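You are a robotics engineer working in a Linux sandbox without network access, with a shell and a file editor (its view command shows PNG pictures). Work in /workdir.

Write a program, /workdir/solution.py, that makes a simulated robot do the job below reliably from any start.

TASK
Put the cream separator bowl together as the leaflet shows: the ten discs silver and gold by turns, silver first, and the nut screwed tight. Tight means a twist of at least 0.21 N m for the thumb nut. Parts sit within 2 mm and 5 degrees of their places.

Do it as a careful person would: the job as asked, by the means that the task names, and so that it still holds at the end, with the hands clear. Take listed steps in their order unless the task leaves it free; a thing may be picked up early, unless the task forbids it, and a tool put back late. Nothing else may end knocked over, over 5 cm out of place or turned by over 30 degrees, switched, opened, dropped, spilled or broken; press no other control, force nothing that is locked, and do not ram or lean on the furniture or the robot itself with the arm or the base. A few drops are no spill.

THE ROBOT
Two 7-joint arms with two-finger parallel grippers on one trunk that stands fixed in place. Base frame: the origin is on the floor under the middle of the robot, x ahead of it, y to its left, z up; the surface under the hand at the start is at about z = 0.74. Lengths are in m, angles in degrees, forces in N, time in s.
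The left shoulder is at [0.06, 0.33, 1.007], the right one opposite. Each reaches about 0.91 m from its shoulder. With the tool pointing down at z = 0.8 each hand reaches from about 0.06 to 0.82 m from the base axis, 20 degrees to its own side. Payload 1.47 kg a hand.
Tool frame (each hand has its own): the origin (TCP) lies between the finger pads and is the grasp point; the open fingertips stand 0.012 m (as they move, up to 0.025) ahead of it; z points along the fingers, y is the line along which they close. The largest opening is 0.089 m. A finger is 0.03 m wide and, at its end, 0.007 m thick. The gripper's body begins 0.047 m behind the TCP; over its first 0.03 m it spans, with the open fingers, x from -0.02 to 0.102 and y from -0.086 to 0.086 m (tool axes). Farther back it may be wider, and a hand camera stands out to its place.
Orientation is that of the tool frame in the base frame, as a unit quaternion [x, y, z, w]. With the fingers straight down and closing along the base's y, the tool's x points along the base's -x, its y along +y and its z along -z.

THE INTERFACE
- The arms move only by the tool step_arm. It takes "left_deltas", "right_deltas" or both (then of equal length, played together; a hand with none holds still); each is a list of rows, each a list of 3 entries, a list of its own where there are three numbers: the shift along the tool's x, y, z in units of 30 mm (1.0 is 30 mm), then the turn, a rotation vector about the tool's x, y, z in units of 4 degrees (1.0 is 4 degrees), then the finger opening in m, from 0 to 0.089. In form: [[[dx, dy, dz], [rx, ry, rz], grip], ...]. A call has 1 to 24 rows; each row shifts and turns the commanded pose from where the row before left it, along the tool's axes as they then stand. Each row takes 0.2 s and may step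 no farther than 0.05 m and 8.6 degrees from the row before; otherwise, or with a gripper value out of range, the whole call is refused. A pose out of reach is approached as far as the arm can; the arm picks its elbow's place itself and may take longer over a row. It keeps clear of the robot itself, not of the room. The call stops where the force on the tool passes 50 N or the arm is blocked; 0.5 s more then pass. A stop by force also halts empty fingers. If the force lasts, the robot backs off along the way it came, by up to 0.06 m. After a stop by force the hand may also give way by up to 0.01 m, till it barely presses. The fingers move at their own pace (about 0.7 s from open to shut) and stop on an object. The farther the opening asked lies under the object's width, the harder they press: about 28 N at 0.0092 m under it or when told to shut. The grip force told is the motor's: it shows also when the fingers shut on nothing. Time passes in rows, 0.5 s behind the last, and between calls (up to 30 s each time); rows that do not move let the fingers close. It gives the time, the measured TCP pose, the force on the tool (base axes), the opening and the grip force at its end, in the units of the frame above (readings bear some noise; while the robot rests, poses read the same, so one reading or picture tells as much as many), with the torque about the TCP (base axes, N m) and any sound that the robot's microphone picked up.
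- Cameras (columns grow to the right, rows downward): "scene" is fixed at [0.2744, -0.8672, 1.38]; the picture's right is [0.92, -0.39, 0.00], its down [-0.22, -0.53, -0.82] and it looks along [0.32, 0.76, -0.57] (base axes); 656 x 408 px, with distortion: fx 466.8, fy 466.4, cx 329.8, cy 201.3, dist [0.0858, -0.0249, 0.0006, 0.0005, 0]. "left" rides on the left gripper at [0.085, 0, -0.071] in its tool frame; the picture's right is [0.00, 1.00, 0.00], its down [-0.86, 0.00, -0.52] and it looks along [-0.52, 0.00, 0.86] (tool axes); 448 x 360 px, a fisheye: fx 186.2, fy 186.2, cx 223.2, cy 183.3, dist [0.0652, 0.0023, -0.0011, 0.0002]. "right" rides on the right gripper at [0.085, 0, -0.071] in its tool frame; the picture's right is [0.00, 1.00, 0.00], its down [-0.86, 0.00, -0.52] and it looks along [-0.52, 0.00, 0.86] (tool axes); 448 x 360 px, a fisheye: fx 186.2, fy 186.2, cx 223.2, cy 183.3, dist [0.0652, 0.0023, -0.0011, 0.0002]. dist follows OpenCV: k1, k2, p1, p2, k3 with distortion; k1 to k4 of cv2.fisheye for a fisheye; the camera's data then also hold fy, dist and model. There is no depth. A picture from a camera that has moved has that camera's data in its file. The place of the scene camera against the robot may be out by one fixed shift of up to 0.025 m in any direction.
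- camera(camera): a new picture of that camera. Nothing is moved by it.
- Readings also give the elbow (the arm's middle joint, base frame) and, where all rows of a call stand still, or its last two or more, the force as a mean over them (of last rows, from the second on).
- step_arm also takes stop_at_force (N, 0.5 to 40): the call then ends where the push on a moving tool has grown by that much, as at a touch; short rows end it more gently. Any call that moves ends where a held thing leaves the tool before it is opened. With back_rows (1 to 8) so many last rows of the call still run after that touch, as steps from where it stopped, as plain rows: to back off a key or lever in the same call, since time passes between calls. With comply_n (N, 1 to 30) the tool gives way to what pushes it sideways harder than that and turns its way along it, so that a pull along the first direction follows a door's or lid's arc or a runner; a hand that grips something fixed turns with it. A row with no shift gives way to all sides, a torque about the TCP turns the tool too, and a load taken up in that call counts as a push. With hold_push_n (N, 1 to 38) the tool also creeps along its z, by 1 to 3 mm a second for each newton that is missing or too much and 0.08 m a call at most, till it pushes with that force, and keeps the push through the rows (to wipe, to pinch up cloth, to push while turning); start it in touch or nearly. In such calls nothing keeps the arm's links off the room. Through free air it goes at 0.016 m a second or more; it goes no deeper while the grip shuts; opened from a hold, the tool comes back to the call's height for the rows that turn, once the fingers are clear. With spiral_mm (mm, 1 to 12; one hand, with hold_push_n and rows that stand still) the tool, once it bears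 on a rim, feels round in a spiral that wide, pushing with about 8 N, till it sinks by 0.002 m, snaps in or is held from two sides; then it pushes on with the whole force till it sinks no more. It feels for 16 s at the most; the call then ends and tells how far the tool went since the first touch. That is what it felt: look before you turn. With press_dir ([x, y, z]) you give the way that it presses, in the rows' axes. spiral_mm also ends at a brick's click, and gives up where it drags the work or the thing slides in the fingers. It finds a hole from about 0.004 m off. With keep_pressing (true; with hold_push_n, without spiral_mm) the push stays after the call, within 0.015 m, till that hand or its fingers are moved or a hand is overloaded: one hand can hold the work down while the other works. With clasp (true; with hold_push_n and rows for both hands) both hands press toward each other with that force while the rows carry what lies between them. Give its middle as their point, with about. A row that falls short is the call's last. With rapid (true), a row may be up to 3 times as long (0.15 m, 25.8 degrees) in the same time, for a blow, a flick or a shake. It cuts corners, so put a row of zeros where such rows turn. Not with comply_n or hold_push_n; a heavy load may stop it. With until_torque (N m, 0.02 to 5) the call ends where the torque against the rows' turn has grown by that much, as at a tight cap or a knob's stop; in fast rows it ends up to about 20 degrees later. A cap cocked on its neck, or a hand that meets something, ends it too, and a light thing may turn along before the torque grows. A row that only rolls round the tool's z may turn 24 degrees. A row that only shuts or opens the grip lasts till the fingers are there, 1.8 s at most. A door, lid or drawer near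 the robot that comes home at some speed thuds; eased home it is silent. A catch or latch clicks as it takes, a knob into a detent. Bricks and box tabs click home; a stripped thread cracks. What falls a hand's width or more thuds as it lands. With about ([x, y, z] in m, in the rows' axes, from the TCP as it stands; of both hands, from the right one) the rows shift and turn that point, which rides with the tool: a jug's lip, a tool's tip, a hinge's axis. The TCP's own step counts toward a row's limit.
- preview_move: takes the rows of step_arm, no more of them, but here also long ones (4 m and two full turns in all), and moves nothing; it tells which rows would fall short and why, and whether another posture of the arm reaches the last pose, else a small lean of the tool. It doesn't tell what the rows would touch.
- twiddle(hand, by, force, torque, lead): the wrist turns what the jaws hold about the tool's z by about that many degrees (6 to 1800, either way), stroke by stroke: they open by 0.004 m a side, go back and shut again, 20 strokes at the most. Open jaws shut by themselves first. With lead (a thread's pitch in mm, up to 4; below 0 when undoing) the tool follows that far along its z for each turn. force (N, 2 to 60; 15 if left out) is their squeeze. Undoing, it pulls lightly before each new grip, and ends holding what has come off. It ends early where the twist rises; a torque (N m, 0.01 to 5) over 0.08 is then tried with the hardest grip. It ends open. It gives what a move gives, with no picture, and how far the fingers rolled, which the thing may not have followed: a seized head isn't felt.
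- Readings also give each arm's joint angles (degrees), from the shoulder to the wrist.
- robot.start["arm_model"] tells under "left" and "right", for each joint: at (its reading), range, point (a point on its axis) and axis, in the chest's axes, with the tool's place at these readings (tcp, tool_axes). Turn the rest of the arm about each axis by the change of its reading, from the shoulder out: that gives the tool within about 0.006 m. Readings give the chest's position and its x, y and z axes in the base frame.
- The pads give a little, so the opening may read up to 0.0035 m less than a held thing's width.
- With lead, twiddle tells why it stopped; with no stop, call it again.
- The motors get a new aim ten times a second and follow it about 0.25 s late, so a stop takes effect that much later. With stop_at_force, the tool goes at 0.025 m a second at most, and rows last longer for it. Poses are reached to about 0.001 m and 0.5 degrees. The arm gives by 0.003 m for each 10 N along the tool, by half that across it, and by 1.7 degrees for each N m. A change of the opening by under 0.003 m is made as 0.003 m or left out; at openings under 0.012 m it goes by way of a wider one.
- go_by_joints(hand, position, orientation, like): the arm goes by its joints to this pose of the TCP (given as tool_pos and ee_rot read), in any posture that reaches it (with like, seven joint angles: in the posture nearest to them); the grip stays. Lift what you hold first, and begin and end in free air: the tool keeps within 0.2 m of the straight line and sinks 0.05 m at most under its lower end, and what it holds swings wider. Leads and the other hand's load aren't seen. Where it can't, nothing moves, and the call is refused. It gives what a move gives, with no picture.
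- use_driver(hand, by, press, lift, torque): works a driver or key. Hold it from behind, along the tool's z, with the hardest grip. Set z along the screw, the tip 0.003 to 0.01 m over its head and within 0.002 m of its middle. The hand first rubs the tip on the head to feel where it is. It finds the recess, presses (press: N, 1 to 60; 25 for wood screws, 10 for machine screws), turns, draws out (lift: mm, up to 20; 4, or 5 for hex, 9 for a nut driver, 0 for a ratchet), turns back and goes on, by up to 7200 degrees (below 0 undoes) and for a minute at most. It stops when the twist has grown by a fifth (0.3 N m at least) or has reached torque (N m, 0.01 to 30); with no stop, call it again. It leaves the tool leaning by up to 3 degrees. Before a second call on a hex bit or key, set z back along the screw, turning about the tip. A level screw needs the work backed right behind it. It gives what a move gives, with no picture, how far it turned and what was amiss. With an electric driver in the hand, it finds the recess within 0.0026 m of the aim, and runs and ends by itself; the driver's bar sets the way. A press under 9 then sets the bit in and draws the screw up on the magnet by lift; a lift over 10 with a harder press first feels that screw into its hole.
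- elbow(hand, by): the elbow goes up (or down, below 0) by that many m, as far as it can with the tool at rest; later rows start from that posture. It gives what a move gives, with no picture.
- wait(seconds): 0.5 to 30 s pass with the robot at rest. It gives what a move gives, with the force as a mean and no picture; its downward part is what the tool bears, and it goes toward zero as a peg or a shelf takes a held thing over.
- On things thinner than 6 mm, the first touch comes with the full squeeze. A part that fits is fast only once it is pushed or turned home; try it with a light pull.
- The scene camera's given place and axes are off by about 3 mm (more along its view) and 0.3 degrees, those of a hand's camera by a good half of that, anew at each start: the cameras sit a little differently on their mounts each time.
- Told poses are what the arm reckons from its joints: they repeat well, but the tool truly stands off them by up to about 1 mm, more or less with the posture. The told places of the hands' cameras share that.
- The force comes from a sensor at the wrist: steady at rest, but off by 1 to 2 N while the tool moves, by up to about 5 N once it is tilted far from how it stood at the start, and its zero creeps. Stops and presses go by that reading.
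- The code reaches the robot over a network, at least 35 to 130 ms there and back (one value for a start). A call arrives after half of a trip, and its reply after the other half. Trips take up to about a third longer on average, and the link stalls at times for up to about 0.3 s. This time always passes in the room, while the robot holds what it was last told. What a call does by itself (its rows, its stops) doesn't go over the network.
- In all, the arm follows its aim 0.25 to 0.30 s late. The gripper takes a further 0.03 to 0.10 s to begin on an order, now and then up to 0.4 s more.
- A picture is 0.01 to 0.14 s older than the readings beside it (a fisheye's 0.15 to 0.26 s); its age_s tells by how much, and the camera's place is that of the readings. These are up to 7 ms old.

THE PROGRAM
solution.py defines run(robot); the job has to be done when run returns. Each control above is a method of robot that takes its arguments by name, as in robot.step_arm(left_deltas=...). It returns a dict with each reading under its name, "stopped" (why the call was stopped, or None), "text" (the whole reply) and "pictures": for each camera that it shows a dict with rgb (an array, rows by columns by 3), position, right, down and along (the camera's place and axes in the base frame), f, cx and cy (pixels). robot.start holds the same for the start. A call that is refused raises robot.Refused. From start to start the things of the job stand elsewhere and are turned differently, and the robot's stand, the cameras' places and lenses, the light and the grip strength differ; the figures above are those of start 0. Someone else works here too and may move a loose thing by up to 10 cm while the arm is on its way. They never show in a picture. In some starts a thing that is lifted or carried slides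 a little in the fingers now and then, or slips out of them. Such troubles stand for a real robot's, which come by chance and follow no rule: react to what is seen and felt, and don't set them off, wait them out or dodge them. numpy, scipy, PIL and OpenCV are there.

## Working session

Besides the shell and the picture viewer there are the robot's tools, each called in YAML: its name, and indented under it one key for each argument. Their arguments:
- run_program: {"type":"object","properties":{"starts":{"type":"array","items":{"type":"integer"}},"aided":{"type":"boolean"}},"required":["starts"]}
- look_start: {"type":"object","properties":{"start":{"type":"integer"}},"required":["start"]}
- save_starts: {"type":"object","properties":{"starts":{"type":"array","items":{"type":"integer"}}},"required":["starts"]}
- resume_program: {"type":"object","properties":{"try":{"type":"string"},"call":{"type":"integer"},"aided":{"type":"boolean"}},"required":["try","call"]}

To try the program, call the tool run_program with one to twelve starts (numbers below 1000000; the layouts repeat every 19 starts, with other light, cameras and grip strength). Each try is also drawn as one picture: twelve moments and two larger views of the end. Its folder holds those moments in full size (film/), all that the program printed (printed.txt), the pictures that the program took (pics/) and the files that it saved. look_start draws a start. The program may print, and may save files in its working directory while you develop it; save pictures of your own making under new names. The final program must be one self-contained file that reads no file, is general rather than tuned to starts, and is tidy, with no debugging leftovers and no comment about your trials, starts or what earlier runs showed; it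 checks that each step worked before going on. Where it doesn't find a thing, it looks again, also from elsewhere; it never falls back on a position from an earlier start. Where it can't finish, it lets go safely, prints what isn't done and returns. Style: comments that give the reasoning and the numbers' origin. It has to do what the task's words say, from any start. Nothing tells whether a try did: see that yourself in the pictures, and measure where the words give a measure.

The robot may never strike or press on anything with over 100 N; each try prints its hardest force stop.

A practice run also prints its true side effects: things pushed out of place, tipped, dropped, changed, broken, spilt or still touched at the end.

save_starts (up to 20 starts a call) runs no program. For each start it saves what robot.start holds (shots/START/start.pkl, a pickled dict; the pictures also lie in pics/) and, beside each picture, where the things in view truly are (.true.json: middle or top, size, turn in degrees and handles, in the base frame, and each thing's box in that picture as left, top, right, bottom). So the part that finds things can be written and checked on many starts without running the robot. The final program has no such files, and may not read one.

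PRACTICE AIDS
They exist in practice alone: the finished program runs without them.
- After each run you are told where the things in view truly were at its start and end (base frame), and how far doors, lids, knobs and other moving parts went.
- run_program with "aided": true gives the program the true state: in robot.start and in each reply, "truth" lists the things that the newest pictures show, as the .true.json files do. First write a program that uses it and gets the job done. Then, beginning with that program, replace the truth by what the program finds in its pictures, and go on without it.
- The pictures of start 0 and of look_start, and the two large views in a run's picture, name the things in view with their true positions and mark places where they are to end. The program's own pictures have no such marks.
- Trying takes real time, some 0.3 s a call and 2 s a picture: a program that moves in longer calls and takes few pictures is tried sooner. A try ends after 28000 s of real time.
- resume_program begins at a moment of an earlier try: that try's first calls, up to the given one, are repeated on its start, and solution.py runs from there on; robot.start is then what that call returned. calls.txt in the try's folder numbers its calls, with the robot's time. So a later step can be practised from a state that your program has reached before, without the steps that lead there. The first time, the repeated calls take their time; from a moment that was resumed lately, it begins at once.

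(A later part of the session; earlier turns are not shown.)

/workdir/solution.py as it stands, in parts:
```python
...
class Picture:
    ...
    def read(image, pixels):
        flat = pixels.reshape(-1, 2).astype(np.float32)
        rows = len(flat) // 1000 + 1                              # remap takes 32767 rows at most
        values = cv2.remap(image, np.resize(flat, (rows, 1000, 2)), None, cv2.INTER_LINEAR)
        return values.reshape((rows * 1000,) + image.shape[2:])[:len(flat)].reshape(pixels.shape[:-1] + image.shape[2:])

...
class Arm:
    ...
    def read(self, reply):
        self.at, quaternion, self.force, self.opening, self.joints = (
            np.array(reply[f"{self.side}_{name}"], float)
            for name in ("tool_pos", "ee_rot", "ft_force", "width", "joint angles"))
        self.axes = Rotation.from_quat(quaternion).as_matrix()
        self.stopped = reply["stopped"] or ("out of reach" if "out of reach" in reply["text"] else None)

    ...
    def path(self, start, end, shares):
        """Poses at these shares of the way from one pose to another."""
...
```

View /workdir/v/strips.png

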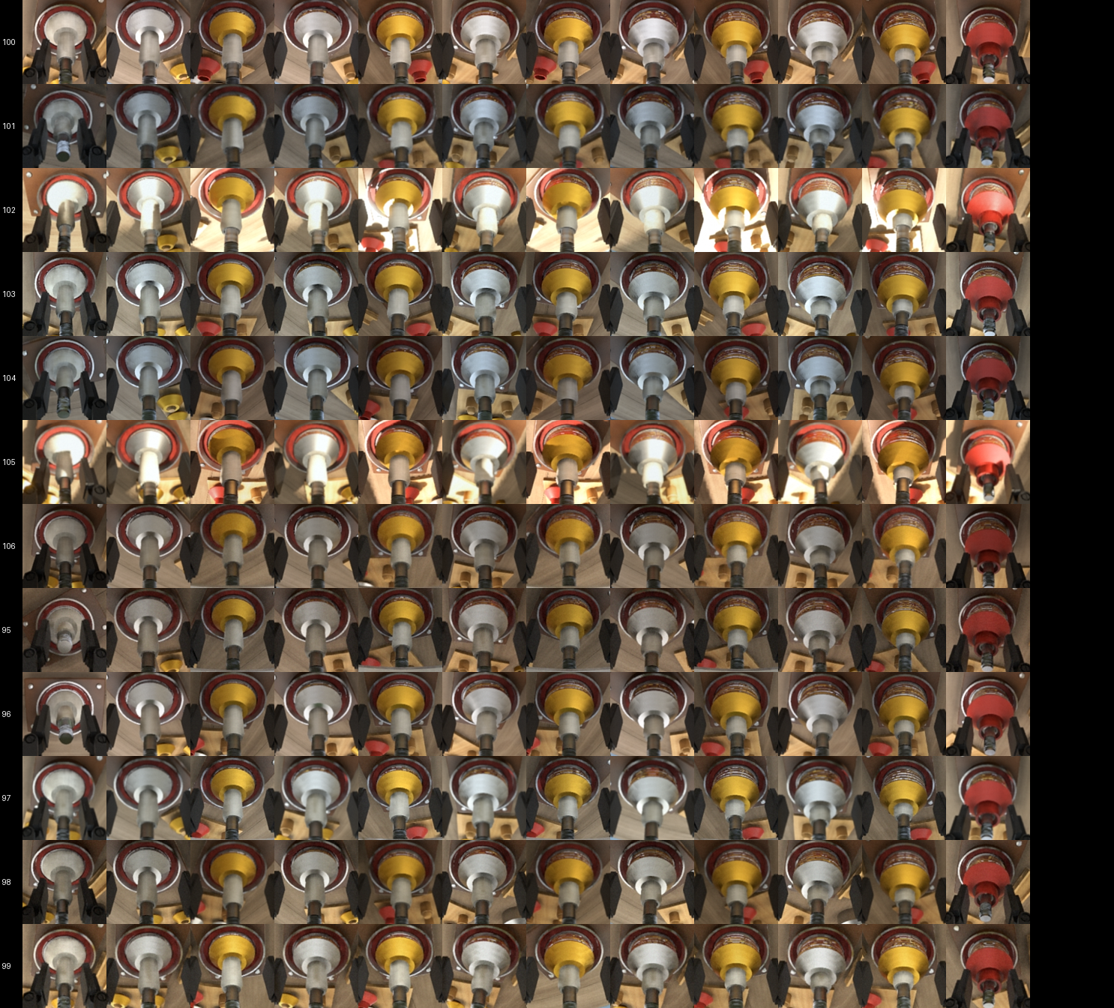

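View /workdir/v/a.png

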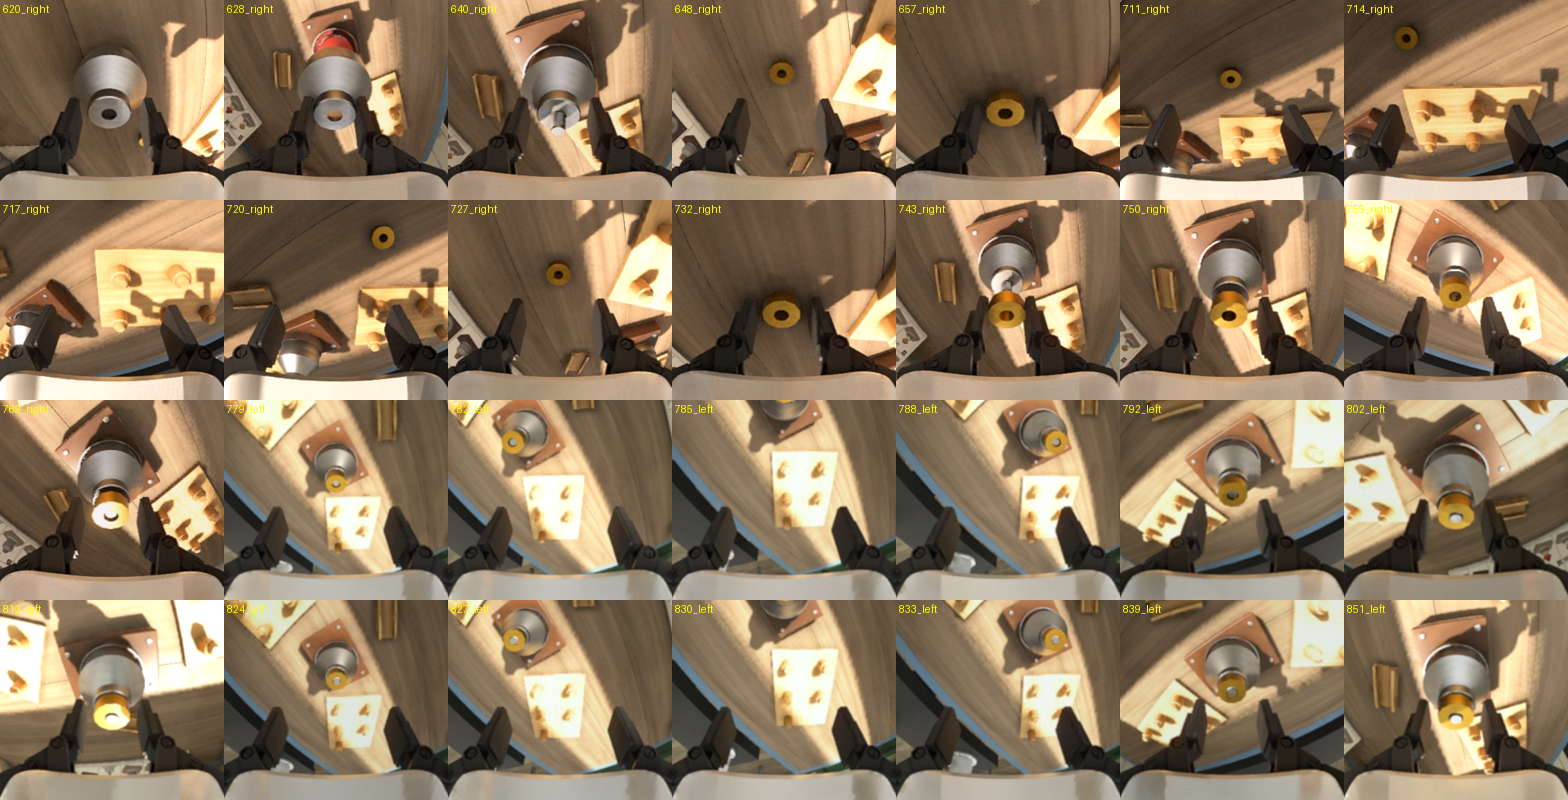

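```bash
cd /workdir && ls -la --time-style=full-iso solution.py src/ && wc -l solution.py && cat mkfinal.sh && python3 -c "import ast;ast.parse(open('solution.py').read());print('parses')" && grep -nE "open\(|imread|imwrite|pickle|np\.load|np\.save|truth|DEBUG|debug|\.json" solution.py; sed -n 1,60p solution.py
```

```text
-rw-r--r-- 1 agent agent 83431 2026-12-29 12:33:04.745633523 +0000 solution.py

src/:
total 104
drwxr-xr-x  2 agent agent  4096 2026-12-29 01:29:26.536178199 +0000 .
drwxr-xr-x 10 agent agent  4096 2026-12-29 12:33:04.732625857 +0000 ..
-rw-r--r--  1 agent agent  2009 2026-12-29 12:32:15.610959695 +0000 a_head.py
-rw-r--r--  1 agent agent 21240 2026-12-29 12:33:04.726957818 +0000 b_vision.py
-rw-r--r--  1 agent agent 10884 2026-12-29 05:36:10.942079485 +0000 c_arm.py
-rw-r--r--  1 agent agent 16729 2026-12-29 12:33:04.727320087 +0000 d_table.py
-rw-r--r--  1 agent agent 35395 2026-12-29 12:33:04.727582427 +0000 e_job.py
1567 solution.py
#!/bin/sh
cd /workdir; cat src/[a-e]_*.py | grep -v '#D$' | python -c "import sys; sys.stdout.write(sys.stdin.read().rstrip()+'\n')" > solution.py; python -c "import ast;ast.parse(open('solution.py').read())"; grep -n 'dbg\|truly\|stage(' solution.py; wc solution.py
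parses
"""Put a cream separator bowl together in the leaflet's order: rubber ring, disc carrier, ten discs
(silver and gold by turns), necked disc, hood, and the thumb nut screwed tight.

Every part is a solid of revolution, so it is found by laying its outline over the hand cameras'
pictures. The holes have about 1 mm of play, less than the cameras' stated error, so each hand
first gauges its camera on the spindle. Then each part is measured before the grasp and again in
the fingers, lowered by feel, and checked in its place. After a setback the hands are emptied, the
table is looked over afresh, and the part is taken as it now lies.

Lengths are in m and angles in degrees, in the robot's base frame, unless a comment says otherwise.
Axes are 3 x 3 matrices with x, y and z as columns; a part's place is the middle of its foot.
"""
import collections
import contextlib
import copy
import itertools

import cv2
import numpy as np
from scipy import ndimage
from scipy.spatial.transform import Rotation

MM = 0.001
TABLE = 0.74
UP = np.array([0.0, 0.0, 1.0])


class Setback(Exception):
    """A step hasn't worked; the hands are emptied, the table is looked over and it is tried again."""


class OutOfReach(Setback):
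    """Neither hand can get there."""


def unit(v):
    return v / (np.linalg.norm(v, axis=-1, keepdims=True) + 1e-12)


def turn(axis, degrees):
    return Rotation.from_euler(axis, degrees, degrees=True).as_matrix()


def angle(a, b):
    """Degrees between two directions."""
    return np.degrees(np.arccos(np.clip(a @ b, -1, 1)))


def swung(axes, a, b):
    """These axes after the least turn that takes direction a to b."""
    return Rotation.from_rotvec(unit(np.cross(a, b)) * angle(a, b), degrees=True).as_matrix() @ axes


def fingertip(opening):
    """How far the fingertips stand ahead of the TCP; they swing forward as they shut."""
    return MM * np.interp(opening / MM, [0, 18, 32, 45, 60, 75, 89],
                          [24.1, 25.2, 24.9, 23.6, 20.9, 17.2, 12.2])


class Shape:
```

```bash
cd /workdir && ls -dt */ | head -20; ls -t tries 2>/dev/null | head -30; grep -nEi "start [0-9]+|trial|earlier run|practice|tried" solution.py
```

```text
runs/
v/
dev/
old/
src/
shots/
pics/
start0/
29:    """A step hasn't worked; the hands are emptied, the table is looked over and it is tried again."""
779:    things, tried = [], np.zeros((0, 3))
782:        rivals = np.sum(np.linalg.norm(tried - thing.middle(), axis=1) < 0.03)
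783:        if score > 0.22 and rivals < 12 and len(tried) < 60 and thing.has_its_hue(pictures):
784:            tried = np.vstack([tried, thing.middle()])
1204:                    cost += sum(np.linalg.norm(place - thing.place) < 0.01 and abs(tried[:, 1] @ axes[:, 1]) > 0.9
1205:                                for place, tried in self.misses)
```

```bash
cd /workdir && cat src/[a-e]_*.py | grep -v '#D$' | python -c "import sys; sys.stdout.write(sys.stdin.read().rstrip()+'\n')" | cmp - solution.py && echo same_as_build; ls -t runs | head -30; for d in $(ls -t runs | head -24); do echo "== $d"; cat runs/$d/printed.txt | head -12; done
```

```text
same_as_build
046_start102
046_start99
046_start105
046_start101
046_start104
046_start95
046_start97
046_start96
046_start98
046_start100
046_start103
046_start106
045_start87
045_start83
045_start93
045_start84
045_start92
045_start91
045_start89
045_start85
045_start86
045_start94
045_start88
045_start90
044_start72
044_start81
043_start76
042_start82
042_start80
042_start77
== 046_start102
Setback: the disc carrier left the fingers.
Setback: the disc carrier has to be put down and taken another way.
Setback: the thumb nut left the fingers.
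The bowl is together and the nut is tight.
== 046_start99
Setback: the bowl hood isn't where it was.
The bowl is together and the nut is tight.
== 046_start105
Setback: the thumb nut left the fingers.
Setback: the thumb nut isn't seen on the spindle.
Setback: the thumb nut isn't seen on the spindle.
The bowl is together and the nut is tight.
== 046_start101
The bowl is together and the nut is tight.
== 046_start104
Setback: the bowl hood isn't where it was.
The bowl is together and the nut is tight.
== 046_start95
Setback: the bowl hood isn't where it was.
The bowl is together and the nut is tight.
== 046_start97
Setback: the rubber ring left the fingers.
The bowl is together and the nut is tight.
== 046_start96
The bowl is together and the nut is tight.
== 046_start98
The bowl is together and the nut is tight.
== 046_start100
The bowl is together and the nut is tight.
== 046_start103
The bowl is together and the nut is tight.
== 046_start106
The bowl is together and the nut is tight.
== 045_start87
The bowl is together and the nut is tight.
== 045_start83
Setback: the rubber ring left the fingers.
Setback: the gold disc isn't where it was.
The bowl is together and the nut is tight.
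== 045_start93
Setback: the disc carrier isn't where it was.
The bowl is together and the nut is tight.
== 045_start84
The bowl is together and the nut is tight.
== 045_start92
The bowl is together and the nut is tight.
== 045_start91
The bowl is together and the nut is tight.
== 045_start89
The bowl is together and the nut is tight.
== 045_start85
The bowl is together and the nut is tight.
== 045_start86
The bowl is together and the nut is tight.
== 045_start94
The bowl is together and the nut is tight.
== 045_start88
The bowl is together and the nut is tight.
== 045_start90
The bowl is together and the nut is tight.
```

```bash
cd /workdir && ls runs/046_start95 && ls runs/046_start95/pics | wc -l && ls runs/046_start95/pics | grep png | tr '\n' ' ' | head -c 3000; echo; sed -n 1,5p runs/046_start95/calls.txt; grep -n "where it was" -B25 -A8 solution.py | sed -n 1,90p
```

```text
calls.txt
film
film.png
pics
printed.txt
solution.py
218
000_left.png 000_right.png 000_scene.png 007_left.png 010_left.png 014_left.png 018_left.png 021_left.png 026_right.png 029_right.png 033_right.png 037_right.png 040_right.png 047_left.png 051_left.png 055_left.png 059_left.png 071_right.png 075_right.png 079_right.png 082_right.png 095_right.png 098_right.png 101_right.png 107_right.png 115_right.png 125_right.png 137_right.png 141_right.png 157_right.png 161_right.png 164_right.png 167_right.png 175_left.png 179_left.png 191_left.png 204_left.png 210_left.png 214_left.png 226_left.png 236_left.png 245_right.png 254_right.png 268_right.png 279_right.png 288_left.png 298_left.png 309_left.png 320_left.png 327_right.png 337_right.png 348_right.png 361_right.png 370_left.png 378_left.png 389_left.png 400_left.png 407_right.png 416_right.png 430_right.png 435_right.png 444_left.png 453_left.png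 462_left.png 468_left.png 477_right.png 482_right.png 488_right.png 499_right.png 506_left.png 515_left.png 521_left.png 531_left.png 538_right.png 546_right.png 558_right.png 568_right.png 575_left.png 584_left.png 594_left.png 602_left.png 609_right.png 614_right.png 622_left.png 625_left.png 628_left.png 631_left.png 634_left.png 639_right.png 642_right.png 645_right.png 648_right.png 651_right.png 658_right.png 662_right.png 666_right.png 670_right.png 675_right.png 679_right.png 689_right.png 701_right.png 706_right.png 716_right.png 727_right.png 737_right.png 742_right.png 749_right.png 759_right.png 771_right.png 
1 5.5 s go_by_joints
2 10.5 s go_by_joints
3 11.4 s step_arm
4 12.2 s step_arm
5 12.3 s camera
562-        self.play([(self.aim, self.aim_axes)] * rows, **options)
563-
564-    def jaws(self, grip):
565-        self.grip = float(np.clip(grip, 0, WIDE_OPEN))
566-        self.pause()
567-
568-    def move(self, at, axes=None, pace=0.045):
569-        """Go straight to a pose, at most pace m and 8 degrees a row, easing in and out."""
570-        at, axes = np.asarray(at, float), self.aim_axes if axes is None else axes
571-        for _ in range(3):
572-            swing = np.ptp(self.yaws((self.aim, self.aim_axes), (at, axes))) + angle(axes[:, 2], self.aim_axes[:, 2])
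573-            count = int(1.5 * max(np.linalg.norm(at - self.aim) / pace, swing / 8)) + 1
574-            u = np.arange(1, count + 1) / count
575-            self.play(self.path((self.aim, self.aim_axes), (at, axes), u * u * (3 - 2 * u)))
576-            for _ in range(3):
577-                if self.stopped:
578-                    self.aim_here()
579-                    raise Setback(f"the {self.side} hand was held up: {self.stopped}")
580-                if np.linalg.norm(self.at - at) < 0.0025 and self.askew() <= 1.2:
581-                    return
582-                before = self.joints
583-                self.pause(2)                                     # the arm lags where it swings its elbow round
584-                if np.allclose(self.joints, before, atol=0.3):
585-                    break
586-            self.aim_here()
587:        raise Setback(f"the {self.side} hand didn't get where it was sent")
588-
589-    def shift(self, by, **options):
590-        self.move(self.aim + by, **options)
591-
592-    def feel(self, at, force=4, pace=0.005):
593-        """Go straight toward a place until so many newtons are felt, and tell whether they were.
594-        The wrist's reading wanders by 2 N on the move, so 4 N is the lightest sure touch."""
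595-        start, way = self.aim, at - self.aim
--
705-
706-RUBBER_RING = Kind("rubber ring", RING, "red", (16, 0), (0,), PINCHES, hole=0, seat=36)
707-DISC_CARRIER = Kind("disc carrier", CARRIER, "grey", (0,), (0, 110),
708-                    [Grip(20.6, 44, past=9, spare=5, leans=LEANS), RIM_FROM_UNDER, anyhow(60, 1)], hole=0, seat=38)
709-DISC_GRIPS = [RIM, RIM_FROM_UNDER, by_corners(60, 6)]
710-SILVER_DISC = Kind("silver disc", DISC, "grey", (23, 0), (0, 180), DISC_GRIPS, hole=15, seat=41)
711-GOLD_DISC = Kind("gold disc", DISC, "gold", (23, 0), (0, 180), DISC_GRIPS, hole=15, seat=41)
712-# Leaning farther, a finger's corner would come down on the shoulder under the neck of these two.
713-NECKED_DISC = Kind("necked disc", NECKED, "red", (21, 0), (0, 119, 180),
714-                   [Grip(26.8, 27, past=7, spare=3, leans=range(-16, 17, 8)),
715-                    Grip(64, 1, past=7, spare=4, leans=LEANS, under=True),
716-                    anyhow(64, 1), by_corners(64, MAKESHIFT)], hole=15, seat=68)
717-BOWL_HOOD = Kind("bowl hood", HOOD, "grey", (0,), (0, 90, 121, 180),
718-                 [Grip(36.6, 66, past=5, spare=0, leans=range(-16, 25, 8)),
719-                  Grip(78, 22, past=8, spare=4, leans=LEANS, under=True), anyhow(78, 26)], hole=68, seat=39)
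720-THUMB_NUT = Kind("thumb nut", NUT, "gold", (0,), (0, 90),
721-                 [Grip(31.2, 9, past=5.5, spare=4.6, leans=LEANS),
722-                  Grip(31.2, 5, past=4, spare=0, leans=(0,), under=True), anyhow(31.2, 7)], hole=0, seat=110)
723-LEAFLET_ORDER = [RUBBER_RING, DISC_CARRIER] + [SILVER_DISC, GOLD_DISC] * 5 + [NECKED_DISC, BOWL_HOOD, THUMB_NUT]
724-DISC_PITCH = 2.9 * MM
725-BOWL_RIM = TABLE + 46 * MM
726-SPINDLE_TIP = TABLE + BASE.height
727-
728-
729-class Thing:
730:    """A part, where it was last seen."""
731-
732-    def __init__(self, kind, place, axes=np.eye(3), likeness=1.0):
733-        self.kind, self.place, self.axes, self.likeness = kind, place, axes, likeness
734-        self.yaws = range(0, 360, 15)                             # from where it may be taken
735-        self.stray = False
736-
737-    def point(self, height):
738-        return self.place + self.axes[:, 2] * height
--
1138-        while table.put_aside:
1139-            thing = self.examine(table.put_aside.pop())
1140-            table.things += [thing] if thing and table.missing(thing.kind, self.todo) else []
1141-        for kind in dict.fromkeys(self.todo):
1142-            doubtful = []
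1143-            for hunt in table.hunts(kind):
1144-                if table.missing(kind, self.todo):
1145-                    table.discount(pictures)
1146-                    seen = sightings(kind, pictures, *hunt, 0.005, (5, 5, 4, 8))
1147-                    guesses = apart(filter(table.has_room_for, seen), 0.03)
1148-                    for guess in guesses[:table.missing(kind, self.todo) + 2]:
1149-                        thing = table.missing(kind, self.todo) and self.examine(guess)
1150-                        if thing:
1151-                            (table.things if thing.likeness > 0.58 else doubtful).append(thing)
1152-            doubtful = sorted(filter(table.has_room_for, doubtful), key=lambda thing: -thing.likeness)
1153-            table.things += apart(doubtful, 0.03)[:table.missing(kind, self.todo)]
1154-
1155-    def spot(self, thing, arm):
1156-        """Measure a part afresh, just before it is taken."""
1157-        pictures = [arm.look()]
```

```bash
cd /workdir && sed -n 1155,1175p solution.py; for d in $(ls -t runs | head -24); do cmp -s runs/$d/solution.py solution.py && echo -n "same " || echo -n "DIFF($d) "; done; echo
cat > dev/hoodcheck.py <<'E'
import glob, os, re, cv2, numpy as np
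rows=[]
for s in (95,99,104):
    d=f'runs/046_start{s}/pics'
    fs=sorted(glob.glob(d+'/*_left.png')+glob.glob(d+'/*_right.png'), key=lambda f:int(os.path.basename(f).split('_')[0]))
    print(s,[os.path.basename(f)[:-4] for f in fs[-34:]])
    ims=[cv2.resize(cv2.imread(f'runs/046_start{s}/film/'+f),(492,306)) for f in sorted(os.listdir(f'runs/046_start{s}/film')) if f.endswith('.png')]
    print(sorted(os.listdir(f'runs/046_start{s}/film')))
    pick=[ims[i] for i in (0,4,8,9)]
    rows.append(np.hstack(pick))
cv2.imwrite('v/hoodcheck.png',np.vstack(rows))
E
python dev/hoodcheck.py
```

```text
    def spot(self, thing, arm):
        """Measure a part afresh, just before it is taken."""
        pictures = [arm.look()]
        seen = copy.copy(thing)
        _, seen.place, _ = search(thing.kind.shape, pictures, thing.place[2], thing.place - 0.012, thing.place + 0.012,
                                  0.0015, thing.axes)[0]
        seen = seen.fitted(pictures, (3, 3, 0, 0))
        if not seen.shows(pictures) or np.linalg.norm(seen.place - thing.place) > 0.008:
            raise Setback(f"the {thing.kind.name} isn't where it was")
        return seen

    def measure_load(self, arm):
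        """See how the part lies in the fingers now, and tell whether it has slid. It can slide
        along the pads and swivel between them."""
        pictures, load = [arm.look()], arm.load
        was, height = load.thing(arm.at, arm.axes), load.grip.height
        slides = MM * np.array([(x, 0, z) for x in np.arange(-9, 10, 1.5) for z in np.arange(-6, 10, 1.5)]) @ arm.axes.T
        seeds = []
        for swivel in range(-45, 46, 5):
            axes = Rotation.from_rotvec(arm.axes[:, 1] * swivel, degrees=True).as_matrix() @ was.axes
            places = was.point(height) - axes[:, 2] * height + slides
same same same same same same same same same same same same same same same same same same same same same same same same 
95 ['558_right', '568_right', '575_left', '584_left', '594_left', '602_left', '609_right', '614_right', '622_left', '625_left', '628_left', '631_left', '634_left', '639_right', '642_right', '645_right', '648_right', '651_right', '658_right', '662_right', '666_right', '670_right', '675_right', '679_right', '689_right', '701_right', '706_right', '716_right', '727_right', '737_right', '742_right', '749_right', '759_right', '771_right']
['00_0s.png', '01_33s.png', '02_71s.png', '03_110s.png', '04_199s.png', '05_278s.png', '06_355s.png', '07_486s.png', '08_669s.png', '09_825s.png', '10_1037s.png', '11_1173s.png']
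99 ['531_right', '544_right', '553_left', '558_left', '570_left', '577_left', '584_right', '593_right', '601_left', '604_left', '607_left', '610_left', '613_left', '618_right', '621_right', '624_right', '627_right', '630_right', '637_left', '641_left', '645_left', '649_left', '655_right', '659_right', '671_right', '683_right', '691_right', '695_right', '706_right', '718_right', '726_right', '736_right', '741_right', '752_right']
['00_0s.png', '01_38s.png', '02_79s.png', '03_116s.png', '04_202s.png', '05_285s.png', '06_396s.png', '07_543s.png', '08_745s.png', '09_907s.png', '10_1092s.png', '11_1220s.png']
104 ['570_right', '580_right', '587_left', '593_left', '605_left', '619_left', '627_right', '633_right', '641_left', '644_left', '647_left', '650_left', '653_left', '657_right', '660_right', '663_right', '666_right', '669_right', '676_right', '679_right', '682_right', '685_right', '691_right', '700_right', '708_right', '715_right', '722_right', '731_right', '743_right', '754_right', '759_right', '768_right', '775_right', '783_right']
['00_0s.png', '01_33s.png', '02_72s.png', '03_112s.png', '04_199s.png', '05_281s.png', '06_433s.png', '07_593s.png', '08_770s.png', '09_930s.png', '10_1122s.png', '11_1264s.png']
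```

View /workdir/v/hoodcheck.png

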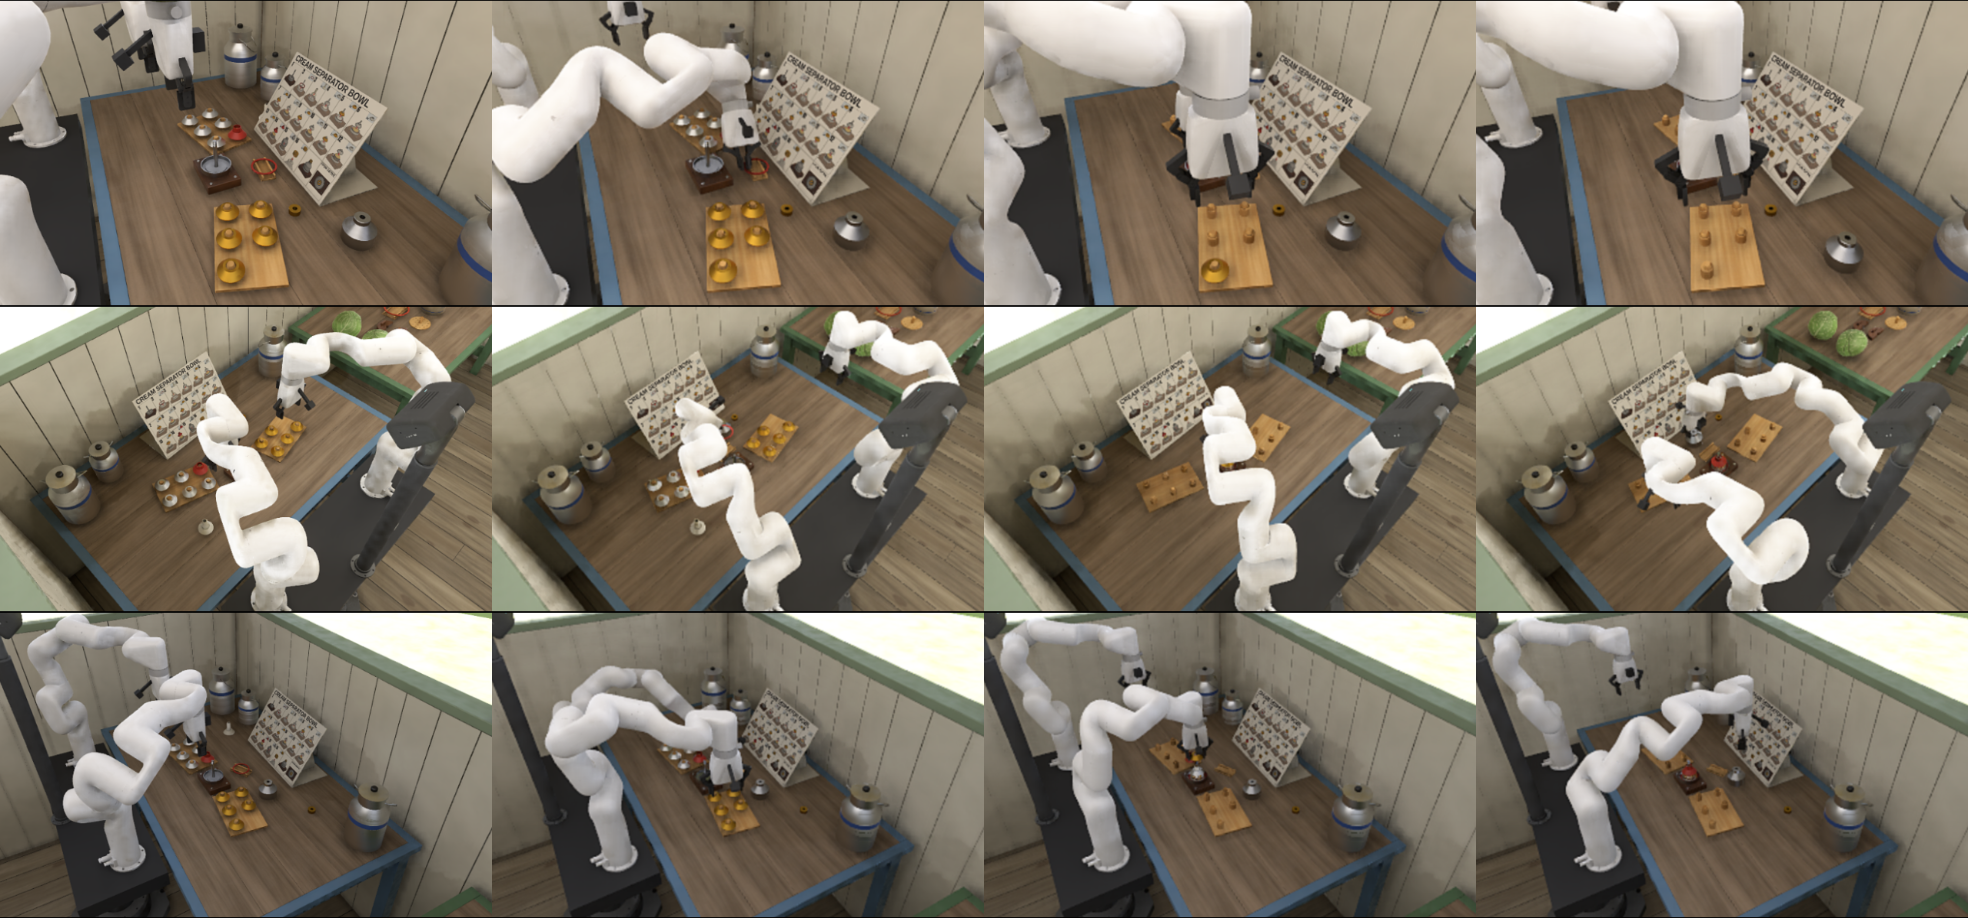

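```bash
cd /workdir && cat > dev/hood99.py <<'E'
import glob, os, cv2, numpy as np
d='runs/046_start99/pics'
fs=sorted(glob.glob(d+'/*_right.png'), key=lambda f:int(os.path.basename(f).split('_')[0]))
names=[os.path.basename(f)[:-4] for f in fs]
print(names[:8])
pick=names[1:5]+['593_right','618_right','621_right','624_right']
ims=[]
for n in pick:
    im=cv2.imread(f'{d}/{n}.png'); cv2.putText(im,n,(5,20),0,0.7,(0,255,0),2); ims.append(im)
cv2.imwrite('v/hood99.png',np.vstack([np.hstack(ims[:4]),np.hstack(ims[4:])]))
E
python dev/hood99.py
```

```text
['000_right', '025_right', '029_right', '032_right', '036_right', '039_right', '070_right', '074_right']
```

View /workdir/v/hood99.png

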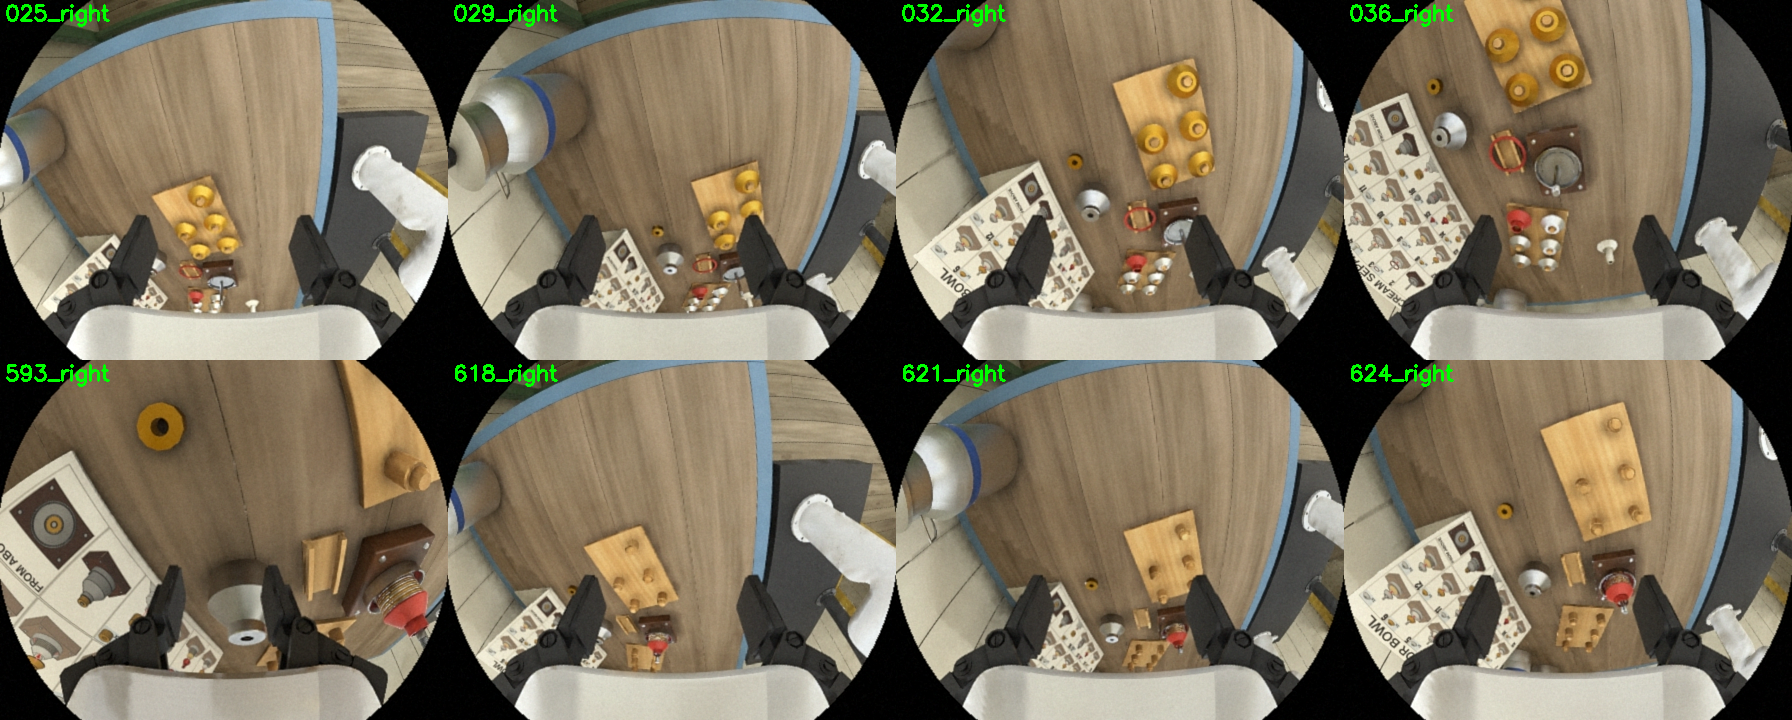

